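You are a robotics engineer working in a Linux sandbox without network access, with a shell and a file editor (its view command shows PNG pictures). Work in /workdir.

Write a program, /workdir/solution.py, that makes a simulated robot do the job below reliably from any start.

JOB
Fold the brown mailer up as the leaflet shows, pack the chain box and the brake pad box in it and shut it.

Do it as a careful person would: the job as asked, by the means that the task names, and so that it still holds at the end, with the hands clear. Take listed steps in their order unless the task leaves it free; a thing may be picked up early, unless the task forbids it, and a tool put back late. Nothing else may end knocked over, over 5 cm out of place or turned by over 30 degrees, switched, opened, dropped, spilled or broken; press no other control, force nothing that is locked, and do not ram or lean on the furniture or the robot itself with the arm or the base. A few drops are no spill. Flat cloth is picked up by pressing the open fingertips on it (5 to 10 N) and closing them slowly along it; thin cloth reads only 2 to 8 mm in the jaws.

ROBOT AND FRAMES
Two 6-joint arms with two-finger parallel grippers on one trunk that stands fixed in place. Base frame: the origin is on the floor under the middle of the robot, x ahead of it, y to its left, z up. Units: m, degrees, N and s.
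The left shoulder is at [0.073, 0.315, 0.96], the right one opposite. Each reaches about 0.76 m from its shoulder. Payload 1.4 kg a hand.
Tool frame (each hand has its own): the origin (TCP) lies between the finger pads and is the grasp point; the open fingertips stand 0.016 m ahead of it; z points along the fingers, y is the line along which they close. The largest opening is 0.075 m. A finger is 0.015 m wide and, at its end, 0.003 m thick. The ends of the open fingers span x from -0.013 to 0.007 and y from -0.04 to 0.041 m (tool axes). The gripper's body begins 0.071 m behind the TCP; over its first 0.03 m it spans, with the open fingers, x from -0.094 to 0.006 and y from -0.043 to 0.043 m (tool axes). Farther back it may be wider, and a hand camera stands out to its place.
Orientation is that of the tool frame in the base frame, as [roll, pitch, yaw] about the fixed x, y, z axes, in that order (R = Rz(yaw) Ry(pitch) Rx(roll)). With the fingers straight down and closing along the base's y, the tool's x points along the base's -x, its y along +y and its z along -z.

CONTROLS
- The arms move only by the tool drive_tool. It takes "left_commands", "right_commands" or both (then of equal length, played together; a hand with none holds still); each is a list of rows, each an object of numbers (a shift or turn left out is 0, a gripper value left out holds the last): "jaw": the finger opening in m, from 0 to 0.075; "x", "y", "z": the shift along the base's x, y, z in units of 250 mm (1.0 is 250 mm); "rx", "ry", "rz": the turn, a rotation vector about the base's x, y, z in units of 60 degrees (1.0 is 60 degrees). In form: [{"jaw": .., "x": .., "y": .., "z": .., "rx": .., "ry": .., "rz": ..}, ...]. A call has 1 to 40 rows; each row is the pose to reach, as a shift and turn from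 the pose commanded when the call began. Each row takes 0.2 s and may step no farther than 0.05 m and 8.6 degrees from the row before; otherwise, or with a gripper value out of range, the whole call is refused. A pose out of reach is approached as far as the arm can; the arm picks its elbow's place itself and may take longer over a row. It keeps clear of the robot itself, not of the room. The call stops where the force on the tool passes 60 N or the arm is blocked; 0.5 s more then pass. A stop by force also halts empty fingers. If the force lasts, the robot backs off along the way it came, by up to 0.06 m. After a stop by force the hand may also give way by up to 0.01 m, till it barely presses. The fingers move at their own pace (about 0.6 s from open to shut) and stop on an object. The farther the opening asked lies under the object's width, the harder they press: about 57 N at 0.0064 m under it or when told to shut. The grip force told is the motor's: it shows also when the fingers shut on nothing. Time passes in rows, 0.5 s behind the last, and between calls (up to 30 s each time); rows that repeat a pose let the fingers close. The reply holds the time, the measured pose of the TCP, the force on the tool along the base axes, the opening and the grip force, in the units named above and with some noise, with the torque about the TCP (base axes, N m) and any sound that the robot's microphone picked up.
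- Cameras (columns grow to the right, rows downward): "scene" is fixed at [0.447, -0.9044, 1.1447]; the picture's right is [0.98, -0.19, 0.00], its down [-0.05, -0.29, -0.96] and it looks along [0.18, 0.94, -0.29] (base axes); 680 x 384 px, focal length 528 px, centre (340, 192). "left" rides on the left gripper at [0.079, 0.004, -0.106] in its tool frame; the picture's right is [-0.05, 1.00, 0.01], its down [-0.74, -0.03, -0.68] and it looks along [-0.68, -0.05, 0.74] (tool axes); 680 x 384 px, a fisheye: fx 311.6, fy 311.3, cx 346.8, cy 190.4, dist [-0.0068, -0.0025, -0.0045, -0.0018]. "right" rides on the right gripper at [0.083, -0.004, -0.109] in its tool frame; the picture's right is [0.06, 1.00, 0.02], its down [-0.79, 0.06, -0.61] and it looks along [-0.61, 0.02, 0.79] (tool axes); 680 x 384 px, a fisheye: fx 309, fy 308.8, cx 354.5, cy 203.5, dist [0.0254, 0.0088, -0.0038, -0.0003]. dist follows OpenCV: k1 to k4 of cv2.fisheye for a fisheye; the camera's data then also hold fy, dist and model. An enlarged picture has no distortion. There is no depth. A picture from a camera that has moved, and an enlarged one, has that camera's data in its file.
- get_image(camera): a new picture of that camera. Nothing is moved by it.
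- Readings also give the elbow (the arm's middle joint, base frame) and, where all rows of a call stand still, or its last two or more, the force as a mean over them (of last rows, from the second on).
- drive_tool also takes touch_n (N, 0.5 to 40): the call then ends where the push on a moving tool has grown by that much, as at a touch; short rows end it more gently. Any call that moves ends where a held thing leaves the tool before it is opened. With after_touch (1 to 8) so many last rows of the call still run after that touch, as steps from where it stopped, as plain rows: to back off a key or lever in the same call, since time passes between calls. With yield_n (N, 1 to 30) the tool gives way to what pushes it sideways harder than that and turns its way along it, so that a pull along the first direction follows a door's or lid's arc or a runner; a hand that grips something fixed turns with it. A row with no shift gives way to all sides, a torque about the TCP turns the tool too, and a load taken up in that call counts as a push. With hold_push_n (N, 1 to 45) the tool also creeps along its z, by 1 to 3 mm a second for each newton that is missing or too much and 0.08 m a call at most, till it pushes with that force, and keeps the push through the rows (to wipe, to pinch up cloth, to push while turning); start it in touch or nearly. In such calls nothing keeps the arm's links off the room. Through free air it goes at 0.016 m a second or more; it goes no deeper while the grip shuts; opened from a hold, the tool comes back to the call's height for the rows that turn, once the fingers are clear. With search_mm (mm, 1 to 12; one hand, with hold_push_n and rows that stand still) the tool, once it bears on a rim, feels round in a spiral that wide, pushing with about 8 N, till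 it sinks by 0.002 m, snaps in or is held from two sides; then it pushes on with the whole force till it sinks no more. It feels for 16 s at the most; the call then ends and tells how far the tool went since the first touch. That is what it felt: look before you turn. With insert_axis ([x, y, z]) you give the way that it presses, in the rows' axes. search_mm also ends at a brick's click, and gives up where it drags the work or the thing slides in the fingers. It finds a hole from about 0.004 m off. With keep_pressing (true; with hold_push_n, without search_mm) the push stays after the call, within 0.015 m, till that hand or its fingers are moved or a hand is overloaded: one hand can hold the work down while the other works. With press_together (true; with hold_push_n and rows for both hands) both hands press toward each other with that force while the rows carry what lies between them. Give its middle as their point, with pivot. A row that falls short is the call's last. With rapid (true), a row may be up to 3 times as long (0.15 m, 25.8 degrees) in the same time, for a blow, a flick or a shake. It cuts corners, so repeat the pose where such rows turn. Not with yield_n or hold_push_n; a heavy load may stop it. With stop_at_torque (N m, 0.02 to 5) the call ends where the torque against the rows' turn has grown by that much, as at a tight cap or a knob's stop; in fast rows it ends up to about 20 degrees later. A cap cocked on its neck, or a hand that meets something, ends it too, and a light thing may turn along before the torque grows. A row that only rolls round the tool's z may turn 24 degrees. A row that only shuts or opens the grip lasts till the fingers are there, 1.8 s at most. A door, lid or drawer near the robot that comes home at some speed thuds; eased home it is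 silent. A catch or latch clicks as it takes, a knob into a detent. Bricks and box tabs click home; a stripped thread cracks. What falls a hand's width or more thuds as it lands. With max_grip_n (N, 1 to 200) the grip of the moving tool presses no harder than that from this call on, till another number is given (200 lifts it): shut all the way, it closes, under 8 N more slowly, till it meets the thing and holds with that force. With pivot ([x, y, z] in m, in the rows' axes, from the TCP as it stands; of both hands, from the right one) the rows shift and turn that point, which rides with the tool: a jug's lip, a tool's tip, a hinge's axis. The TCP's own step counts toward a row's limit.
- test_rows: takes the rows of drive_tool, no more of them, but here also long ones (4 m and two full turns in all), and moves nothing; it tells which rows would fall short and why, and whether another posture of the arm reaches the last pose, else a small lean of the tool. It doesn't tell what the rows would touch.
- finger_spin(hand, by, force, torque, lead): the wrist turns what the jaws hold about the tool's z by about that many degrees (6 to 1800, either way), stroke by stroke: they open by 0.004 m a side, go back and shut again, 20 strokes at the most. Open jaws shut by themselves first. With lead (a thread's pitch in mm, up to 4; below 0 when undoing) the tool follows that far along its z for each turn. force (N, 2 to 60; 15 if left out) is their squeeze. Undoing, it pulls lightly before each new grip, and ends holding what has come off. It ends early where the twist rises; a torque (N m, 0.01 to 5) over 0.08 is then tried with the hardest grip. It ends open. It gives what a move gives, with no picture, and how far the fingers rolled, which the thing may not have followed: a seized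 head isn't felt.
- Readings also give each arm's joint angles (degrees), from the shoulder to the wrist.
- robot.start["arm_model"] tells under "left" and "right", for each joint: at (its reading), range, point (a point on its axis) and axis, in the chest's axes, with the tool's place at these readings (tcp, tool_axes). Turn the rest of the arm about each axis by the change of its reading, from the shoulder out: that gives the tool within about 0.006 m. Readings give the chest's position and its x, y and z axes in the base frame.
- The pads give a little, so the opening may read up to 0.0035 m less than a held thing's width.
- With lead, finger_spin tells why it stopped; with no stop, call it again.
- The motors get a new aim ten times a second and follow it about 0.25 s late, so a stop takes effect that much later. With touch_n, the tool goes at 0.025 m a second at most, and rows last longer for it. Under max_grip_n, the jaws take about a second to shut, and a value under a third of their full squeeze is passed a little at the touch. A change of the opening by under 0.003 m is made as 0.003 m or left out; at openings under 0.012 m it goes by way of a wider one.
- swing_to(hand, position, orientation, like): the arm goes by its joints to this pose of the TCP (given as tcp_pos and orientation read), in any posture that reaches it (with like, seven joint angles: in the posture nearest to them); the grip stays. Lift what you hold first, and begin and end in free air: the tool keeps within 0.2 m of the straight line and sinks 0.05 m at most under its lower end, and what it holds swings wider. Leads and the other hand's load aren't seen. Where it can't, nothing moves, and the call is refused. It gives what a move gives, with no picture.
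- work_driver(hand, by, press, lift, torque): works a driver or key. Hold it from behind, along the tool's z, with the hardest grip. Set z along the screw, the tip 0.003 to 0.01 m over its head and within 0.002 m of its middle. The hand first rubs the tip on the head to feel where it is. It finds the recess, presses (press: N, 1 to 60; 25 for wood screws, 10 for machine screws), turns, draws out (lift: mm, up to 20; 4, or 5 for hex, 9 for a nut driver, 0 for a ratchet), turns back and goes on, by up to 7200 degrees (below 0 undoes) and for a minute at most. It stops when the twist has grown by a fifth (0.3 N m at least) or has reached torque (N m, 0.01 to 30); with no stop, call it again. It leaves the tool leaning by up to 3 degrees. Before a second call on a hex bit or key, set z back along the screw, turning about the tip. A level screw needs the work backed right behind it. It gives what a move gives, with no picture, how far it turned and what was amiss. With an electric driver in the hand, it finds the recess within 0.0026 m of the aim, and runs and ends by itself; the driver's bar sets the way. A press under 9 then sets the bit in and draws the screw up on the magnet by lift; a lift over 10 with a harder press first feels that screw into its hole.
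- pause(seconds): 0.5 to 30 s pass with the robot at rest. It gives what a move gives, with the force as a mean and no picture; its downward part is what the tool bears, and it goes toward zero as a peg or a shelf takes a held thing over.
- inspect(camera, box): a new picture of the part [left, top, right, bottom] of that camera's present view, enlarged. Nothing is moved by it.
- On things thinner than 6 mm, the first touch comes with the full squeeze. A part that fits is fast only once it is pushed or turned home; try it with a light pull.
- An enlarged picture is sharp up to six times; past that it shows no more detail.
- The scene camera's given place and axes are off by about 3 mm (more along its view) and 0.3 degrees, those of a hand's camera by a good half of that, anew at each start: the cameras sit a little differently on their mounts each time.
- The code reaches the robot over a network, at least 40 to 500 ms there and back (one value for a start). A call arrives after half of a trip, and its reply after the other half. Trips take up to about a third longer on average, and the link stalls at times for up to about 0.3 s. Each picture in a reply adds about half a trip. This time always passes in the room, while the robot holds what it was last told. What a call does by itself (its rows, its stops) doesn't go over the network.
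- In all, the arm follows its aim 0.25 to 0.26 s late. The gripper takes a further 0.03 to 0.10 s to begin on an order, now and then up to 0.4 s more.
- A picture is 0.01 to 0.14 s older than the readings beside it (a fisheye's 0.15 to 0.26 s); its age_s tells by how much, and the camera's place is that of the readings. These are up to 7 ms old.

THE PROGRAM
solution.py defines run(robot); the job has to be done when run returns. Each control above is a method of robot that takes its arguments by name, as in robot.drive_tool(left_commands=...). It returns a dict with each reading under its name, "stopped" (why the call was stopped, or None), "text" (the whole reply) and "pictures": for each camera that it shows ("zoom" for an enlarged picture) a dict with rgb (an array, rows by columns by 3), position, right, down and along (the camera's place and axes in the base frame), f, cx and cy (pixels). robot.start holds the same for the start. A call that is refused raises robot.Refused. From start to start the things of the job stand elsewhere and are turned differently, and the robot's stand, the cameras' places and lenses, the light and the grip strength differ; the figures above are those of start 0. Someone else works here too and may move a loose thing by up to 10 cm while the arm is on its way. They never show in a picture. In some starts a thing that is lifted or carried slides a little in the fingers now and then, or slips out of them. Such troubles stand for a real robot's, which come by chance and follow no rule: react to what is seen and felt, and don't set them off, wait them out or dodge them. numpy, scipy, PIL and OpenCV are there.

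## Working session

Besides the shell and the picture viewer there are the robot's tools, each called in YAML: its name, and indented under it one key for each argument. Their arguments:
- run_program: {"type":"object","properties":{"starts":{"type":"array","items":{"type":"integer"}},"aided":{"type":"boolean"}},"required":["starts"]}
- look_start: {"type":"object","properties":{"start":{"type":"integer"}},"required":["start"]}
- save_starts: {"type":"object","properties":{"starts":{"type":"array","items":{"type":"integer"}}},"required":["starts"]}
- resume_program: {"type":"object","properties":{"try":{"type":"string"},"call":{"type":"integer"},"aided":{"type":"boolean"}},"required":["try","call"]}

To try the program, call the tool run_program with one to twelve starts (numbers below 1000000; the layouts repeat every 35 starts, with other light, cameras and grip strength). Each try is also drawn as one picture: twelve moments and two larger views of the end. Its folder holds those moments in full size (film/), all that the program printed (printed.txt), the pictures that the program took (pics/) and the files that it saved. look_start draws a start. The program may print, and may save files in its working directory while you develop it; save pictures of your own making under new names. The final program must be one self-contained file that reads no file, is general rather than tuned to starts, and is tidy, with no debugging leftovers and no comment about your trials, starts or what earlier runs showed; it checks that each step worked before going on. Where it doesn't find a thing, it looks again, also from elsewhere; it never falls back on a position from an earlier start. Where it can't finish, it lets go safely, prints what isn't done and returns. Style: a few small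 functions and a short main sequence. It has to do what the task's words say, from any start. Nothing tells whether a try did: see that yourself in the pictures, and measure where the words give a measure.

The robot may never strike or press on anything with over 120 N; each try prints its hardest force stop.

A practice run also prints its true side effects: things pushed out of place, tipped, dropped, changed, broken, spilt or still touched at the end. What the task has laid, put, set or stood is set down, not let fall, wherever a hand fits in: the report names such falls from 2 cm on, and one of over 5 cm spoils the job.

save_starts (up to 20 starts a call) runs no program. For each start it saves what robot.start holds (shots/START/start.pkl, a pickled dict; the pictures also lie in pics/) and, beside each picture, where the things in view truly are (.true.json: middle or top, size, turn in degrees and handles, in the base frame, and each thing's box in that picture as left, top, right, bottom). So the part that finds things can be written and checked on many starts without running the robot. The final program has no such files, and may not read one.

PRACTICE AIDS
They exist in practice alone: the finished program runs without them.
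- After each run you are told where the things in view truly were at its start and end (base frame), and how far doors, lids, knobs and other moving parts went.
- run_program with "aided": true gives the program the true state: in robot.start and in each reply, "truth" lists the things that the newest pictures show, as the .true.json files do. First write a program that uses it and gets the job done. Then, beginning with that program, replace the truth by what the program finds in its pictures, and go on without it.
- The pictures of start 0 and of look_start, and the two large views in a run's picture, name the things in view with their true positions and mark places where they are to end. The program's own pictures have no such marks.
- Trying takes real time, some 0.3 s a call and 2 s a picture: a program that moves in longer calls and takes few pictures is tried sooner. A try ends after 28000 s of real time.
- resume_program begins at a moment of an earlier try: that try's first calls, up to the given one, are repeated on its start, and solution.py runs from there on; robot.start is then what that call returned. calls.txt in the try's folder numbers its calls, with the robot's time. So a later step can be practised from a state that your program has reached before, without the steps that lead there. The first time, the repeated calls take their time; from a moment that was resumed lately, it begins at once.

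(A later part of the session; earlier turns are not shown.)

```bash
cd /workdir; cat src/a_geometry.py src/c_arm.py src/d_motion.py
```

```text
"""Fold the mailer as the leaflet shows, pack the chain box and the brake pad box, and shut it.

Lengths are in mm and angles in degrees. The world frame lies under the base frame, z = 0 on the mat.
The mailer's frame lies under the middle of its floor, x to its right side and y toward its lid.
A hand's pose is that of the point between its fingertips.
"""
import re
from contextlib import suppress
from functools import cached_property

import cv2
import numpy as np
from numpy.linalg import inv, norm
from scipy.spatial.transform import Rotation

X, Y, Z = np.eye(3)
LEFT, RIGHT = -1, 1


class Trouble(Exception):
    """A step did not work."""


# ---------------------------------------------------------------- geometry

def rot(axis, angle=1.0):
    return cv2.Rodrigues(np.radians(angle) * np.asarray(axis, float))[0]


def pose(turn=np.eye(3), place=(0, 0, 0)):
    result = np.eye(4)
    result[:3, :3], result[:3, 3] = turn, place
    return result


def shift(x=0, y=0, z=0):
    return pose(place=(x, y, z))


def from_axes(axes, metres):
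    return pose(Rotation.from_matrix(np.transpose(axes)).as_matrix(), 1000 * np.array(metres))


def about(point, axis, angle=1.0):
    turn = rot(axis, angle)
    return pose(turn, point - turn @ point)


def lying(x, y, yaw):
    return pose(rot(Z, yaw), (x, y, 0))


def twist(six):
    return pose(rot(six[3:]), six[:3])


def untwist(frame):
    return np.r_[frame[:3, 3], Rotation.from_matrix(frame[:3, :3]).as_rotvec(degrees=True)]


def carry(frame, points):
    return np.asarray(points, float) @ frame[:3, :3].T + frame[:3, 3]


def heading(angle):
    return rot(Z, angle)[:, 0]


def bearing(vector):
    return np.degrees(np.arctan2(vector[1], vector[0]))


def wrap(angle, period=360):
    return (angle + period / 2) % period - period / 2


def hand_at(point, camera, lean=0, toward=0):
    """Fingers down with the camera on the given bearing, then leaning toward another bearing."""
    return pose(rot(heading(toward + 90), lean) @ rot(Z, camera) @ np.diag([1.0, -1, -1]), point)


def jacobian(function, values, step=0.01):
    here = function(values)
    return here, np.array([function(values + d) - here for d in step * np.eye(len(values))]).T / step


# ---------------------------------------------------------------- the arms

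JOINTS = [0, 1, 3, 4, 5, 6]
TIPS = shift(1.5, 0, 16)
LINK_WEIGHTS = np.array([14.4, 9.6, 4.6, 3.9, 6.9])
PUSH_STEP = 2.5
GIVE = np.array([0.27, 0.22, 0.3, 5, 5, 6])  # of each joint, per N m
# An arm's errors: joint offsets, sag of four joints per N m, camera tilt, place over the mat, shoulder tilt.
USUAL_ERRORS = np.r_[np.zeros(6), 0.04, 0.13, 0.45, 0.9, 0, 0, 0, 0, 0, -740, 0, -0.7]
ERROR_SPREAD = np.r_[0.4, 0.6, 0.6, 3, 2, 2, 0.04, 0.06, 0.15, 0.2, [0.15] * 3, 15, 3, 20, 0.3, 0.4]


class Arm:
    """One arm's kinematics, with the errors between its readings and its true pose."""

    def __init__(self, start, side):
        self.side, self.name = side, 'left' if side == LEFT else 'right'
        model = {key: np.array(value) for key, value in start['arm_model'][self.name].items()}
        chest = from_axes(start['chest axes'], start['chest position'])
        self.zero, self.range = model['at'][JOINTS], model['range'][JOINTS]
        self.points = carry(chest, 1000 * model['point'][JOINTS])
        axes = model['axis'][JOINTS] @ chest[:3, :3].T
        self.axes = axes / norm(axes, axis=1)[:, None]
        self.tips = chest @ from_axes(model['tool_axes'], model['tcp']) @ TIPS
        self.errors, self.mat_tint, self.pickup = USUAL_ERRORS, None, None
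        self.read(start)
        self.aim, self.order, self.jaw = self.joints, self.reading, self.opening
        self.push = self.load = np.zeros(3)
        lens = start['pictures'][self.name]
        self.mount = inv(self.reading) @ from_axes([lens['right'], lens['down'], lens['along']], lens['position'])

    def read(self, reply):
        self.joints = np.array(reply[self.name + '_joint angles'])[JOINTS]
        turn = Rotation.from_euler('xyz', reply[self.name + '_orientation'], degrees=True).as_matrix()
        self.reading = from_axes(turn.T, reply[self.name + '_tcp_pos']) @ TIPS
        self.opening = 1000 * reply[self.name + '_grip_width']
        self.force = np.array(reply[self.name + '_wrist_force'])

    def chain(self, joints):
        """The hand's pose and each joint's point and axis, in the base frame of a faultless arm."""
        frame, points, axes = np.eye(4), np.zeros((6, 3)), np.zeros((6, 3))
        for j, angle in enumerate(joints - self.zero):
            points[j], axes[j] = carry(frame, self.points[j]), frame[:3, :3] @ self.axes[j]
            frame = frame @ about(self.points[j], self.axes[j], angle)
        return frame @ self.tips, points, axes

    def slack(self, joints, errors):
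        """How far the joints truly stand from their readings."""
        hand, points, axes = self.chain(joints)
        centres = np.vstack([(points[1:4] + points[2:5]) / 2, points[5] - 40 * hand[:3, 2],
                             carry(hand, (-42, 0, -106))])
        levers = np.array([LINK_WEIGHTS[j:] @ (centres[j:] - points[j + 1]) for j in range(4)]) / 1000
        torques = axes[1:5, 1] * levers[:, 0] - axes[1:5, 0] * levers[:, 1]
        return errors[:6] + np.r_[0, errors[6:10] * torques, 0]

    def stand(self, errors):
        return shift(*errors[13:16]) @ about(self.points[1], (*errors[16:], 0))

    def true_pose(self, joints, errors=None):
        errors = self.errors if errors is None else errors
        return self.stand(errors) @ self.chain(joints + self.slack(joints, errors))[0]

    def correction(self, joints, errors=None):
        """What takes a pose that is read at these joints to the true one."""
        return self.true_pose(joints, errors) @ inv(self.chain(joints)[0])

    @property
    def goal(self):
        return self.true_pose(self.aim)

    @property
    def hand(self):
        return self.correction(self.joints) @ self.reading

    @property
    def has_box(self):
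        return self.opening > self.jaw + 35

    @property
    def lag(self):
        """How far the fingertips trail their goal; the arm bends under its push by more than the readings tell."""
        return (self.goal - self.hand)[:3, 3] + 0.8 * self.load

    def step_to(self, aim):
        """Take the next aim, with the soft joints wound up for the push that the fingertips are to give."""
        hand, points, axes = self.chain(aim)
        self.load = self.load + (self.push - self.load) / max(1, norm(self.push - self.load) / PUSH_STEP)
        torques = np.cross(axes, hand[:3, 3] - points) @ self.load / 1000
        step = untwist(inv(self.order) @ self.chain(aim + GIVE * torques)[0])
        self.aim, self.order = aim, self.order @ twist(step / max(1, norm(step[:3]) / 46, norm(step[3:]) / 8.5))

    def rows(self, aims):
        """The rows of one call that lead through these aims."""
        begin, rows = self.order @ inv(TIPS), []
        for aim in aims:
            self.step_to(aim)
            tcp = self.order @ inv(TIPS)
            values = *(tcp - begin)[:3, 3] / 250, *untwist(tcp @ inv(begin))[3:] / 60, min(self.jaw, 75) / 1000
            rows.append(dict(zip(('x', 'y', 'z', 'rx', 'ry', 'rz', 'jaw'), map(float, values))))
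        return rows

    def handiest(self, poses):
        """The first of these poses that leaves the arm room in its joints, else the one that leaves most."""
        def room(target):
            joints, margin = self.solve(target)
            return min(margin - 10, joints[2] - 70, 0)

        return max(poses, key=room)

    def solve(self, target, seed=None):
        """The joint readings that bring the hand to a pose, and their margin to the joints' limits."""
        target = inv(self.stand(self.errors)) @ target
        if seed is None:
            swing = bearing(carry(target, (-45, 0, -190)) - self.points[0])
            seed = (self.side * swing, 40, 70, 50, 90, self.side * wrap(swing - bearing(-target[:3, 0])))
        joints = np.array(seed, float)
        for _ in range(40):
            hand, points, axes = self.chain(joints)
            turn = cv2.Rodrigues(target[:3, :3] @ hand[:3, :3].T)[0].ravel()
            miss = np.r_[target[:3, 3] - hand[:3, 3], 200 * turn]
            if norm(miss) < 0.05:
                break
            slope = np.hstack([np.cross(axes, hand[:3, 3] - points), 200 * axes])
            step = np.degrees(np.linalg.solve(slope @ slope.T + 10 * np.eye(6), slope @ miss))
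            joints += step * min(1, 25 / abs(step).max())
        joints = wrap(joints - self.slack(joints - self.errors[:6], self.errors))
        margin = min((joints - self.range[:, 0]).min(), (self.range[:, 1] - joints).min())
        return joints, margin if norm(miss) < 1 else -90 - norm(miss)

    def within_limits(self, joints):
        """Where the wrist is at its stop, the hand's lean gives way and the fingertips keep their place."""
        place = self.chain(joints)[0][:3, 3]
        joints = joints.clip(*(self.range + (2, -2)).T)
        for _ in range(3):
            hand, points, axes = self.chain(joints)
            joints[:3] += np.degrees(np.linalg.solve(np.cross(axes, hand[:3, 3] - points)[:3].T, place - hand[:3, 3]))
        return joints


class Rig:
    """Moves the hands, in true poses of the world frame, and takes pictures."""

    def __init__(self, robot):
        self.robot = robot
        self.arms = {side: Arm(robot.start, side) for side in (LEFT, RIGHT)}
        self.unsure, self.came_in, self.clicks = set(self.arms), {}, 0

    def call(self, control, **arguments):
        reply = getattr(self.robot, control)(**arguments)
        for arm in self.arms.values():
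            arm.read(reply)
        self.clicks += sum(line.count('click') for line in re.findall(r'heard.*', reply['text']))
        return reply

    def wait(self, seconds):
        self.call('pause', seconds=seconds)

    def play(self, tracks, **options):
        """Run rows of joint angles, for one arm or both."""
        count = min(40, max(map(len, tracks.values())))
        arms, before = [self.arms[side] for side in tracks], {side: arm.reading for side, arm in self.arms.items()}
        rows = {arm.name + '_commands': arm.rows([*track, *[track[-1]] * count][:count])
                for arm, track in zip(arms, tracks.values())}
        carrying = any(arm.has_box for arm in self.arms.values())
        reply = self.call('drive_tool', **rows, **options)
        stopped, short = reply['stopped'], re.findall(r'short by ([\d.]+) m and ([\d.]+)', reply['text'])
        if stopped or short:
            self.unsure |= set(self.arms)
        if stopped:  # a stop makes each arm's order the pose that it had under its load
            for side, arm in self.arms.items():
                arm.order = arm.reading if side in tracks else before[side]
        if stopped and 'left the tool' in stopped and not carrying:
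            return self.go_on(tracks, int(re.search(r'\d+|$', stopped)[0] or count) - 1, **options)
        if stopped or any(1000 * float(metres) + float(degrees) > 12 for metres, degrees in short):
            for arm in self.arms.values() if stopped else arms:
                arm.aim, arm.order, arm.push, arm.load = arm.joints, arm.order if stopped else arm.reading, 0 * Z, 0 * Z
            raise Trouble('a move fell short (%s)' % (stopped or 'out of reach'))
        if count < max(map(len, tracks.values())):
            self.play({side: track[min(count, len(track) - 1):] for side, track in tracks.items()}, **options)

    def go_on(self, tracks, row, **options):
        """After a stop, build the pushes up again and run the rest of the rows."""
        rests = {}
        for side, arm in self.arms.items():
            rest = list(tracks.get(side, [])[row:]) or [arm.aim]
            arm.load, rests[side] = 0 * Z, rest[:1] * 14 + rest
        self.play(rests, **options)

    def joints_for(self, side, target, seed=None):
        arm = self.arms[side]
        joints, margin = arm.solve(target, seed)
        if margin < -15:
            raise Trouble('a place is out of reach for the %s hand' % arm.name)
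        return joints if margin > 2 else arm.within_limits(joints)

    def trace(self, paths, pace=10, **options):
        """Take hands along straight lines through poses, by so many mm a row; two hands keep in step."""
        tracks = {side: [self.arms[side].aim] for side in paths}
        last = [self.arms[side].goal for side in paths]
        for poses in zip(*paths.values()):
            steps = [np.r_[(b - a)[:3, 3], untwist(b @ inv(a))[3:]] for a, b in zip(last, poses)]
            count = 1 + int(max(max(norm(step[:3]) / pace, norm(step[3:]) / 7) for step in steps))
            for side, start, step in zip(paths, last, steps):
                for part in np.arange(1, count + 1) / count:
                    target = pose(rot(step[3:], part) @ start[:3, :3], start[:3, 3] + part * step[:3])
                    tracks[side].append(self.joints_for(side, target, tracks[side][-1]))
            last = poses
        self.play({side: track[1:] for side, track in tracks.items()}, **options)

    def labour(self, side, path, most=10):
        """Trace against a load: at each pose the push is set anew by how far the soft wrist trails."""
        arm = self.arms[side]
        for target in path:
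            self.trace({side: [target]}, 6)
            push = arm.push + 0.2 * arm.lag
            arm.push = push / max(1, norm(push) / most)

    def ease(self, side, path, pace=10):
        """Trace while the push dies away."""
        self.arms[side].push = 0 * Z
        self.trace({side: path}, pace)

    def glide(self, targets):
        """Take hands through free air to poses, joint by joint."""
        tracks = {}
        for side, target in targets.items():
            arm, end = self.arms[side], self.joints_for(side, target)
            poses = [arm.chain(joints)[0] for joints in np.linspace(arm.aim, end, 9)]
            steps = [untwist(inv(a) @ b) for a, b in zip(poses, poses[1:])]
            count = 1 + int(8 * max(max(norm(step[:3]) / 40, norm(step[3:]) / 8) for step in steps))
            tracks[side] = np.linspace(arm.aim, end, count + 1)[1:]
        self.play(tracks)
        for side in self.unsure & set(targets):
            self.restate(self.arms[side])

    def rise(self, *sides, height=90):
        """Stop pushing and take the hands straight up."""
        if any(self.arms[side].push.any() for side in sides):
            self.press(dict.fromkeys(sides, 0 * Z))
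        goals = {side: self.arms[side].goal for side in sides}
        self.trace({side: [shift(z=max(0, height - goal[2, 3])) @ goal] for side, goal in goals.items()}, 20)

    def reach(self, targets, jaw, height=120):
        """Go up, over and gently down to poses."""
        self.rise(*targets, height=height)
        for side in targets:
            self.arms[side].jaw = jaw
        self.glide({side: shift(z=height - target[2, 3]) @ target for side, target in targets.items()})
        self.trace({side: [shift(z=6) @ target, shift(z=3) @ target, target] for side, target in targets.items()}, 20)

    def restate(self, arm):
        """Rows are relative: give the pose once outright, so that the robot's order is known."""
        tcp = arm.order @ inv(TIPS)
        angles = Rotation.from_matrix(tcp[:3, :3]).as_euler('xyz', degrees=True)
        self.call('swing_to', hand=arm.name, position=list(tcp[:3, 3] / 1000), orientation=list(angles))
        self.unsure.discard(arm.side)

    def park(self, *sides):
        self.glide({side: hand_at((290, -430 * side, 200), 180 + 30 * side) for side in sides})

    def grip(self, side, jaw, force=200):
        self.arms[side].jaw = jaw
        self.play({side: [self.arms[side].aim] * 2}, max_grip_n=force)

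    def press(self, pushes):
        """Push with these forces from where the hands stand, and through the moves that follow."""
        for side, push in pushes.items():
            self.arms[side].push = push
        count = 1 + int(max(norm(arm.push - arm.load) for arm in self.arms.values()) / PUSH_STEP)
        self.play({side: [self.arms[side].aim] * count for side in pushes})

    def look(self, side):
        arm = self.arms[side]
        self.wait(0.5)
        return View(self.robot.get_image(camera=arm.name)['pictures'][arm.name], arm)
```

```bash
cd /workdir; cat src/f_survey.py src/g_around.py src/l_main.py; cat dev/stub.py dev/harness.py dev/build.py
```

```text
def viewpoint(arm, attitude, target, distance):
    """The hand's pose, turned as given, from which its camera sees the target beyond the fingertips."""
    in_view = 0, -min(0.22 * distance, 0.55 * (distance - 150)), distance
    return shift(*(target - carry(attitude @ arm.mount, in_view))) @ attitude


def look_at(rig, side, target, distance, lean, camera=None):
    """A view of a point from the given bearing or else from the shoulder's, with at least so much lean."""
    arm = rig.arms[side]
    camera = bearing(arm.points[0] - target) if camera is None else camera
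    arm.jaw = 75
    rig.glide({side: arm.handiest(viewpoint(arm, hand_at(target, camera, lean + more, camera), target, distance)
                                  for more in range(0, 40, 3))})
    return rig.look(side)


def survey_poses(arm, mailer, count=9):
    """Poses from which the blank is in view, as different from each other as the arm allows."""
    random, found = np.random.default_rng(0), []
    middle = carry(mailer.frame, (0, 50, 0))
    home = bearing(arm.points[0] - middle)
    for _ in range(400):
        roll, lean, tilt, distance = random.uniform((-100, -10, -45, 260), (100, 55, 45, 400))
        attitude = pose(rot(heading(home), tilt)) @ hand_at((0, 0, 0), home + roll, lean, home)
        target = viewpoint(arm, attitude, middle, distance)
        parts = carry(target, [(0, 0, 0), (100, 0, -130), (-45, 0, -190)])
        if parts[:, 2].min() > 110 and parts[:, 0].min() > 230 and parts[:, 0].max() < mailer.place[0] + 180:
            joints, margin = arm.solve(target)
            if margin > 6 and joints[2] > 75 and (arm.side * parts[:, 1]).max() < 190:
                found.append((joints * (3, 2, 1, 1.5, 1.5, 0.7), target))
    chosen = found[:1]
    while 0 < len(chosen) < count:
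        chosen.append(max(found, key=lambda new: min(norm(new[0] - old[0]) for old in chosen)))
    return [target for joints, target in sorted(chosen, key=lambda entry: entry[0][5])]


def spot_blank(rig, side, y):
    """Look for the flat blank near a given y, from one place after another."""
    for aside, turn in ((50, -10), (130, 20), (-30, -10), (50, 45)):
        target = np.array([440, y - side * aside, 0])
        view = look_at(rig, side, target, 400, 0, bearing(rig.arms[side].points[0] - target) + turn * side)
        place = search_blank(view)
        sight = sight_blank(view, inv(lying(*place)) @ view.camera, 4)
        if sight:
            view.arm.mat_tint = view.mat_tint
            return place, (view, *sight)
    raise Trouble('the flat mailer is not to be seen')


def survey(rig):
    """Find the flat blank and, with it as the pattern, each arm's errors."""
    sights, place = [], np.zeros(3)
    for side, arm in rig.arms.items():
        rig.park(-side)
        guess, sight = spot_blank(rig, side, place[1])
        place = calibrate(rig.arms, place if sights else guess, sights + [sight])
        sights.append(sight)
        for number, target in enumerate(survey_poses(arm, Mailer(place))):
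            rig.glide({side: target})
            view = rig.look(side)
            sight = sight_blank(view, inv(lying(*place)) @ view.camera, 6 if number < 3 else 2)
            if sight:
                sights.append((view, *sight))
                place = calibrate(rig.arms, place, sights)
        align_camera(arm, [view for view, *_ in sights if view.arm is arm])
    place = calibrate(rig.arms, place, sights)
    return Mailer(place, find_mat([view for view, *_ in sights], place))


# ---------------------------------------------------------------- moving about the mailer

def finger(mailer, side, point, out, toward_robot, jaw=0):
    """A hand that closes along the mailer's x and leans outward, with its outer fingertip at the point."""
    return mailer.hand(side, point, -90, out) @ pose(rot(Y, -toward_robot), (0, side * jaw / 2, 0))


def tongs(mailer, side, point, out, toward_robot=0):
    """A hand that leans outward and closes across the mailer's x, turned about that toward the robot."""
    turn = about(np.multiply(point, (side, 1, 1)), X, toward_robot)
    return mailer.frame @ turn @ inv(mailer.frame) @ mailer.hand(side, point, 0, out)


def way_out(mailer, side, hand, height):
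    """From a pose up, outward and to a place beside the mailer where a hand can turn freely."""
    x, y, z = carry(inv(mailer.frame), hand[:3, 3])
    z = max(z, height)
    stops = *[(x, y, z)] * 3, (side * max(side * x, 160), y, z), (185 * side, -15, 130)
    return [pose(hand[:3, :3], point) for point in carry(mailer.frame, stops)]


def withdraw(rig, mailer, side):
    if rig.arms[side].load.any():
        rig.press({side: 0 * Z})
    if side in rig.came_in:
        if rig.arms[side].jaw + 1.5 < rig.arms[side].opening < 30:
            rig.grip(side, 30)
        rig.trace({side: way_out(mailer, side, rig.arms[side].goal, rig.came_in.pop(side))}, 25)


def approach(rig, mailer, side, target, jaw, height=90):
    withdraw(rig, mailer, side)
    *way, beside = way_out(mailer, side, target, height)
    rig.arms[side].jaw = jaw
    rig.glide({side: beside})
    rig.came_in[side] = height
    rig.trace({side: way[::-1] + [shift(z=up) @ target for up in (6, 3, 0)]}, 20)


def observe(rig, mailer, side, middle=(65, 25, 30)):
    """See where the mailer lies and how its creases stand: as they were, or as hoped for after working them."""
    views, states = [], [mailer.hoped, {}] if mailer.hoped else [{}]
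    if LID in mailer.hoped:
        states += [{LID: 30}, {LID: 55}]
    doubts = {**{name: 3 for name, angle in mailer.angles.items() if angle % 90}, **dict.fromkeys(mailer.hoped, 10)}
    near = [0], (8, 8, 4)
    far = [25 * Z, -25 * Z, *(60 * heading(angle) for angle in range(0, 360, 60))], (30, 30, 12)
    withdraw(rig, mailer, side)
    for camera, enough in ((100, 0.42), (135, 0.38), (170, 0.3)):
        views.append(look_at(rig, side, mailer.hand(side, middle, 0)[:3, 3], 330, 10, -camera * side))
        for moves, astray in (near, far):
            guesses = [Mailer(mailer.place + move, mailer.mat, {**mailer.angles, **state})
                       for move in moves for state in states]
            fits = [fit_mailer(guess, views, doubts, astray) for guess in guesses]
            fits = [fit for fit in fits if fit[0] > enough + 0.25 * (FLAP in mailer.hoped)]
            if fits:
                fitted = max(fits, key=lambda fit: (fit[0] - 0.3) * fit[1])[2]
                mailer.angles.update({name: fitted.angles[name] for name in mailer.hoped})
                for name in (FRONT_EAR[side], BACK_EAR[side], WING[side]):
                    if mailer.angles[BACK] > 70 and not mailer.locked(name):
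                        mailer.angles[name] += scan_crease(fitted, views, name) - fitted.angles[name]
                mailer.place, mailer.hoped = fitted.place, {}
                return
    raise Trouble('the mailer does not look as it should')


def press_on(rig, mailer, side, spot, jaw):
    """Press down; on a wall's top also inward, or the leaning fingers would slide off it."""
    approach(rig, mailer, side, spot, jaw)
    rig.press({side: -28 * Z - 7 * side * mailer.frame[:3, 0] * (spot[2, 3] > 50)})
    if norm((rig.arms[side].hand - spot)[:3, 3]) > 45:
        raise Trouble('the holding hand slipped off')


def hold_down(rig, mailer, side, where=None):
    """Press the mailer on the mat, and see with the other hand that it is still where it was.

    Open fingers press at a given place. Else the hand presses the floor, pinches its side wall once that stands,
    or presses on that wall's top once the lid is ready to come down.
    """
    for _ in range(4):
        if where:
            spot, jaw = mailer.hand(side, (*where, CARD), -where[1] / 3, 34 + where[0] / 25, -where[1] / 3), 70
        elif mailer.angles[FLAP] > 35:
            spot, jaw = finger(mailer, side, (92, 0, 63), 35, 15, 5), 5
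        elif mailer.locked(INNER[side]):
            spot, jaw = finger(mailer, side, (89.5, -22, 48), 0, 38), None
        else:
            spot, jaw = mailer.hand(side, (44, 28, CARD), 0, 33, -46), 0
        if rig.arms[side].push.any() and norm(rig.arms[side].goal - spot) < 10:
            return
        if not where:
            withdraw(rig, mailer, -side)
        pinch_wall(rig, mailer, side, spot) if jaw is None else press_on(rig, mailer, side, spot, jaw)
        observe(rig, mailer, -side)
    raise Trouble('the mailer does not stay under the hand')


def pinch_wall(rig, mailer, side, spot):
    approach(rig, mailer, side, spot, 40)
    rig.grip(side, 0, 25)
    if not 5 < rig.arms[side].opening < 16:
        raise Trouble('a side wall was missed')
    rig.press({side: -15 * Z})


def push_against(rig, mailer, side, outward, down=0):
    """Push along the mailer's x with one hand, while the holding hand pushes back."""
    push = outward * side * mailer.frame[:3, 0]
    rig.press({side: push - down * Z, -side: rig.arms[-side].push * Z - push / 2})


# ---------------------------------------------------------------- the job

STEPS = [
    ('moving the chain box aside', clear_box, CHAIN),
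    ('moving the brake pad box aside', clear_box, PADS),
    ('laying the blank square', square_blank),
    ('lifting a wing', lift_wing, RIGHT),
    ('bending the back wall', bend_back, RIGHT),
    ('raising the front wall', raise_front, RIGHT),
    ('raising the back wall', raise_back, LEFT),
    *(('folding the ' + ear[side], fold_ear, side, ear) for side in (LEFT, RIGHT) for ear in (BACK_EAR, FRONT_EAR)),
    *(('locking the ' + INNER[side], lock_side, side) for side in (RIGHT, LEFT)),
    ('pressing the side walls home', press_home),
    ('packing the chain box', pack_box, CHAIN, CARD),
    ('packing the brake pad box', pack_box, PADS, CARD + BOX_SIZE[CHAIN][2]),
    *(('folding the ' + WING[side], fold_wing, side) for side in (LEFT, RIGHT)),
    ('folding the tuck flap', fold_flap, RIGHT),
    ('shutting the lid', shut_lid, RIGHT),
]


def let_go(rig, mailer):
    """Set a held box back where it lay and take the hands clear, the holding one last."""
    rig.wait(1)
    for side, arm in sorted(rig.arms.items(), key=lambda entry: -entry[1].push[2]):
        with suppress(Trouble, rig.robot.Refused):
            if arm.has_box and arm.pickup is not None:
                rig.reach({side: arm.pickup}, 0, max(25, arm.goal[2, 3]))
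                rig.grip(side, 75)
            withdraw(rig, mailer, side)
            rig.rise(side)
            rig.park(side)


def attempt(rig, mailer, what, step, *arguments):
    """Repeat a step until it is seen to have worked."""
    for again in range(5):
        try:
            if mailer.hoped or again and any(mailer.angles.values()):
                observe(rig, mailer, LEFT if 'left' in what else RIGHT)
            if mailer.angles[BACK] > 70 and mailer.angles[LID] < 15 and (abs(way_home(mailer)) > (25, 35, 12)).any():
                square_tray(rig, mailer)
            if step(rig, mailer, *arguments):
                return
            reason = 'it did not come out right'
        except (Trouble, rig.robot.Refused) as trouble:
            reason = trouble
            let_go(rig, mailer)
    let_go(rig, mailer)
    raise Trouble('%s failed: %s' % (what, reason))


def run(robot):
    rig, steps = Rig(robot), list(STEPS)
    try:
        mailer = survey(rig)
        while steps:
            attempt(rig, mailer, *steps[0])
            del steps[0]
        let_go(rig, mailer)
    except (Trouble, robot.Refused) as trouble:
        print('Stopped: %s. Not done: %s.' % (trouble, ', '.join(step[0] for step in steps)))
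import sys;sys.path.insert(0,'/workdir/dev')
from harness import *
def run(robot): go(robot,cheat=False,tries=5)
import sys,pickle,time,glob,os,copy
sys.path.insert(0,'/workdir/dev');import build;build.load(globals())
np.set_printoptions(precision=1,suppress=True,linewidth=220)
SHORT=lambda n:''.join(w[0] for w in n.replace('brown mailer ','').split())
class H: old={}
def autotrace(name,r):
    if not getattr(H,'m',None) or not hasattr(H,'G'): return
    fr=sys._getframe(2);st=[]
    while fr:
        n=fr.f_code.co_name
        if n not in('call','play','g','<lambda>','<module>','_run_code','_run_module_as_main','run'): st.append(n)
        fr=fr.f_back
    old=H.old;ch=[]
    new={SHORT(n):t['now'] for n,t in H.truth.items() if 'now' in t}
    if 'brown mailer' in H.truth:
        p=true_place();new['tilt']=H.truth['brown mailer'].get('tilt',0)
        if abs(p-old.get('M',0)).max()>1.6: old['M']=p;ch.append(f'M{p.round().astype(int)}')
    for k,v in new.items():
        if abs(v-old.get(k,0))>1.5: old[k]=v;ch.append(f'{k}={v:.0f}')
    F=inv(H.m.frame);hs=[]
    if 'left_joint angles' in r:
        for a in H.rig.arms.values():
            a.read(r);P=(F@a.hand)[:3,3]
            if norm(np.r_[P,a.opening]-old.get(a.name,0))>1:
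                old[a.name]=np.r_[P,a.opening];hs.append(f"{a.name[0].upper()}{P.round().astype(int)} e{(F@(a.hand-a.goal))[:3,3].round().astype(int)} p{(F[:3,:3]@a.load).round().astype(int)} w{a.opening:.0f}")
    with open('trace.txt','a') as f: f.write(re.sub(r' +',' ',f"#{H.n} {'/'.join(st[::-1][-3:])} {' '.join(hs)} | {' '.join(ch)}\n").replace('[ ','[').replace(' p[0 0 0]',''))
def autock(r):
    if not getattr(H,'m',None) or not hasattr(H,'G') or 'left_joint angles' not in r: return
    for a in H.rig.arms.values(): a.read(r)
    key=np.r_[H.t,H.rig.arms[LEFT].joints,H.rig.arms[RIGHT].joints]
    d={k:v for k,v in H.rig.__dict__.items() if k!='robot'}
    with open('ck.pkl','ab') as f: pickle.dump((key,d,H.m,{k:getattr(H,k,None) for k in('n','G','scene','z0','extra','old','step')}),f)
def stream(f):
    with open(f,'rb') as g:
        while g.peek(1): yield pickle.load(g)
class Proxy:
    def __init__(s,robot): s._r=robot; s.start=robot.start; s.Refused=robot.Refused; H.n=0; H.last=robot.start; H.truth={}; H.shots=0;s.note(robot.start)
    def note(s,r):
        if 'time_s' in r: H.t=r['time_s']
        H.truth={t['name'].replace('lid wing','wing'):t for t in r.get('truth',[])}
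    def __getattr__(s,name):
        f=getattr(s._r,name)
        def g(**kw):
            r=f(**kw); H.n+=1; H.last=r; s.note(r); autotrace(name,r); autock(r)
            if name in('drive_tool','pause','swing_to'):
                extra=[l for l in r['text'].split('\n') if not l.startswith(('left_','right_','chest','time_s','left joints','right joints','stops so far')) and l.strip()]
                if extra: open('trace.txt','a').write(f'#{H.n} x >> '+' | '.join(extra)[:160]+'\n');note(f'  >>#{H.n} '+' | '.join(extra)[:200].replace('leant on something, up to','leant').replace('out of reach, approached as far as the arm can','OOR'))
            return r
        return g
_look=Rig.look
def look(self,side):
    v=_look(self,side);v.n=H.n
    m=getattr(H,'m',None)
    pickle.dump(dict(pic=v.picture,arm=v.arm,truth=H.truth,old=dict(H.old),G=getattr(H,'G',None),m=m,ask=getattr(H,'ask',None),step=getattr(H,'step',-1),by=sys._getframe(1).f_code.co_name),open(f'v{H.n:04d}.pkl','wb'))
    return v
Rig.look=look
def tpose(t): return lying(*1000*np.array(t['centre'][:2]),t['yaw'])
def flat(T): return np.r_[T[:2,3],bearing(T[:,0])]
def true_place(name='brown mailer'):
    return flat(H.G@tpose(H.truth[name]))
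def sync(m=None,angles=True):
    m=m or H.m
    if 'brown mailer' in H.truth: m.place=true_place()
    for n,t in H.truth.items():
        k=n.replace('brown mailer ','')
        if angles and k in m.angles and 'now' in t: m.angles[k]=t['now']
def state():
    out=''
    if 'brown mailer' in H.truth: out=f"M{flat(inv(H.m.frame)@lying(*true_place()))}"+(f" tilt{H.truth['brown mailer']['tilt']}" if H.truth['brown mailer'].get('tilt') else '')
    return out+' '+' '.join(f"{SHORT(n)}={t['now']:.0f}" for n,t in sorted(H.truth.items()) if abs(t.get('now',0))>.5)
def log(msg,*sides):
    F=inv(H.m.frame);o=[]
    for s in sides:
        a=H.rig.arms[s];o.append(f"{a.name[0]}{(F@a.hand)[:3,3]} e{(F@(a.hand-a.goal))[:3,3]} F{(F[:3,:3]@a.force).round().astype(int)} w{a.opening:.1f}")
    print(f'#{H.n} {msg}',*o,state())
def mark(name): print(f'CK {name} call {H.n} t={H.t}')
def begin(robot):
    p=Proxy(robot)
    if robot.start['time_s']>1:
        rig=Rig.__new__(Rig);rig.robot=p;H.rig=rig
        key=np.r_[H.t,np.array(robot.start['left_joint angles'])[JOINTS],np.array(robot.start['right_joint angles'])[JOINTS]]
        C=[pickle.load(open(f,'rb')) for f in glob.glob('/workdir/ck/*.pkl') if abs(float(os.path.basename(f).split('_')[0])-H.t)<20]
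        for f in sorted(glob.glob('/workdir/runs/*/ck.pkl'))[::-1]:
            if any(norm(c[0]-key)<.2 for c in C): break
            C+=[c for c in stream(f) if abs(c[0][0]-H.t)<5]
        k,d,H.m,h=min(C[::-1],key=lambda c:norm(c[0]-key));print('resume mismatch',norm(k-key).round(2))
        rig.__dict__.update(d)
        for a,b in h.items(): setattr(H,a,b)
        N=[int(l.split()[0]) for f in sorted(glob.glob('/workdir/runs/*/calls.txt')) for l in open(f) if l.split()[1:2]==[f'{H.t:.1f}'] and abs(int(l.split()[0])-H.n)<4]
        if N: H.n=N[-1]
        for a in rig.arms.values():
            if not hasattr(a,'push'): a.push=a.load=np.zeros(3)
        return rig,H.m
    rig=H.rig=Rig(p);H.scene={k:v for k,v in robot.start['pictures']['scene'].items() if k!='rgb'};H.m=None
    m=survey(rig);sights=H.sights;H.m=m;H.G=np.eye(4);H.z0=740
    if 'brown mailer' in H.truth: H.G=m.frame@inv(tpose(H.truth['brown mailer']));H.z0=1000*H.truth['brown mailer']['foot_top_z'][0]
    E=np.array([(m.frame@c@inv(v.arm.mount)-v.placed(v.arm.errors)@inv(v.arm.mount))[:3,3] for v,c,w in sights])
    note('survey',len(sights),m.place,'res',E.std(0).round(2).tolist(),'G',flat(H.G),'cpu',round(time.process_time()))
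    return rig,m
def save(im,msg=''):
    im=np.ascontiguousarray(im[...,::-1]).astype('uint8'); cv2.putText(im,f'{H.shots} {msg}',(5,20),0,.6,(0,255,255),2); cv2.imwrite(f's{H.shots:03d}.png',im); H.shots+=1
def shot(msg='',P=(0,20,50),half=150):
    sc=H.scene;d=(carry(inv(H.G)@H.m.frame,P)+H.z0*Z)/1000-sc['position'];z=d@sc['along'];u=sc['cx']+sc['f']*(d@sc['right'])/z;v=sc['cy']+sc['f']*(d@sc['down'])/z;w=sc['f']*half/1000/z
    save(H.rig.robot.inspect(camera='scene',box=[u-w,v-w,u+w,v+w])['pictures']['zoom']['rgb'],msg)
def peek(side,msg=''): save(H.rig.look(side).picture['rgb'],msg)
import re
def row_to(side,T):
    arm=H.rig.arms[side];q,mg=arm.solve(T,arm.aim);tcp=arm.chain(q)[0]@inv(TIPS);b=arm.order@inv(TIPS)
    return dict(zip(('x','y','z','rx','ry','rz','jaw'),map(float,(*(tcp-b)[:3,3]/250,*untwist(tcp@inv(b))[3:]/60,min(arm.jaw,75)/1000))))
def probe(side,T):
    t=H.rig.robot.test_rows(**{H.rig.arms[side].name+'_commands':[row_to(side,T)]})['text']
    k=re.search(r'short by ([\d.]+) m',t)
    return (1000*float(k.group(1)) if k else 0),t
def zoom(side,P,half=40,msg=''):
    v=_look(H.rig,side);W=carry(H.m.frame,P);u=v.pixels(W);w=310*half/norm(W-v.camera[:3,3])
    save(H.rig.robot.inspect(camera=v.arm.name,box=[u[0]-w*1.7,u[1]-w,u[0]+w*1.7,u[1]+w])['pictures']['zoom']['rgb'],msg)
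def ang(*names): return [next((t['now'] for n,t in H.truth.items() if SHORT(n)==k and 'now' in t),np.nan) for k in names]
def tab(msg,s='r'):
    a=ang(s+'ow',s+'wt',s+'iw');p=H.m.spot(INNER[1],(226.3,0,1.5),dict(zip((OUTER[1],RIM[1],INNER[1]),np.nan_to_num(a))))
    print(H.n,msg,a,ang('fw','bw'),f'tab {p[0]:.2f} {p[2]:.2f}')

def note(*a):
    with open('log.txt','a') as f: print(*a,file=f)
def true_angle(n): return H.truth.get('brown mailer '+n,{}).get('now',H.old.get(SHORT(n),0)) if n!=FLOOR else H.old.get('tilt',0)
_observe=observe
def observe(rig,m,side,*a,**k):
    expected=dict(m.hoped);H.ask=(H.n,expected);n0=H.n;err=''
    try: _observe(rig,m,side,*a,**k)
    except Trouble as e:
        if not H.cheat: note('  observe failed');raise
        err='FAILED';m.angles.update(expected);m.hoped={}
    if 'brown mailer' in H.truth:
        loose=[n for n,v in m.angles.items() if v%90 or n in expected]
        note(f'  #{H.n} see{(m.place-true_place()).round(1)}',*[f'{SHORT(n)}={m.angles[n]:.0f}/{true_angle(n):.0f}' for n in loose],err)
        if H.cheat:
            if not true_angle(FLOOR): m.place=true_place()
            for n in loose: m.angles[n]=true_angle(n)+1e-3
def go(robot,until=99,cheat=False,tries=2,first=None):
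    rig,m=begin(robot);H.cheat=cheat;m.__dict__.setdefault('hoped',{});m.__dict__.setdefault('taken',set())
    for i in range(first if first is not None else getattr(H,'step',None) or 0,min(until,len(STEPS))):
        what,step,*args=STEPS[i];H.step=i;autock(H.last);note(f'S{i} @{H.n} {what}');H.tries=0
        def logged(*a):
            H.tries+=1
            if H.tries>max(tries,4*(i<3)): raise StopIteration
            try: ok=step(*a)
            except (Trouble,rig.robot.Refused) as e: note(f'  trouble @{H.n}',str(e)[:150]);shot(f'S{i}');raise
            if not ok and step is not square_blank: note(f'  not done @{H.n}',m.place,state());shot(f'S{i}')
            return ok
        try: attempt(rig,m,what,logged,*args)
        except (Trouble,StopIteration) as e: print(f'FAILED S{i} {what} @{H.n}',e);return
    H.step=i+1;autock(H.last);print(f'reached S{i+1} @{H.n}')
def layout(robot):
    return min([int(d.split("/")[-2]) for d in glob.glob("/workdir/shots/*/start.pkl")],key=lambda n:norm(np.subtract(pickle.load(open(f'/workdir/shots/{n}/start.pkl','rb'))['pictures']['scene']['position'],robot.start['pictures']['scene']['position'])))
def sabotage(name,old,new):
    """the first call of a function runs with a changed source"""
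    good=globals()[name];s=re.search(r'^def '+name+r'\(.*?(?=^\S)',build.source(),re.S|re.M)[0];assert old in s
    g={};exec(s.replace(old,new),globals(),g);used=[]
    def once(*a):
        if used: return good(*a)
        used.append(1);note('  SABOTAGE',name);return g[name](*a)
    globals()[name]=once
    STEPS[:]=[(w,once if f is good else f,*a) for w,f,*a in STEPS]
_calibrate=calibrate
def calibrate(arms,place,sights):
    H.sights=sights;return _calibrate(arms,place,sights)
import glob
def source(): return ''.join(open(f).read() for f in sorted(glob.glob('/workdir/src/*.py')))
def load(g):
    for f in sorted(glob.glob('/workdir/src/*.py')): exec(compile(open(f).read(),f,'exec'),g)
```

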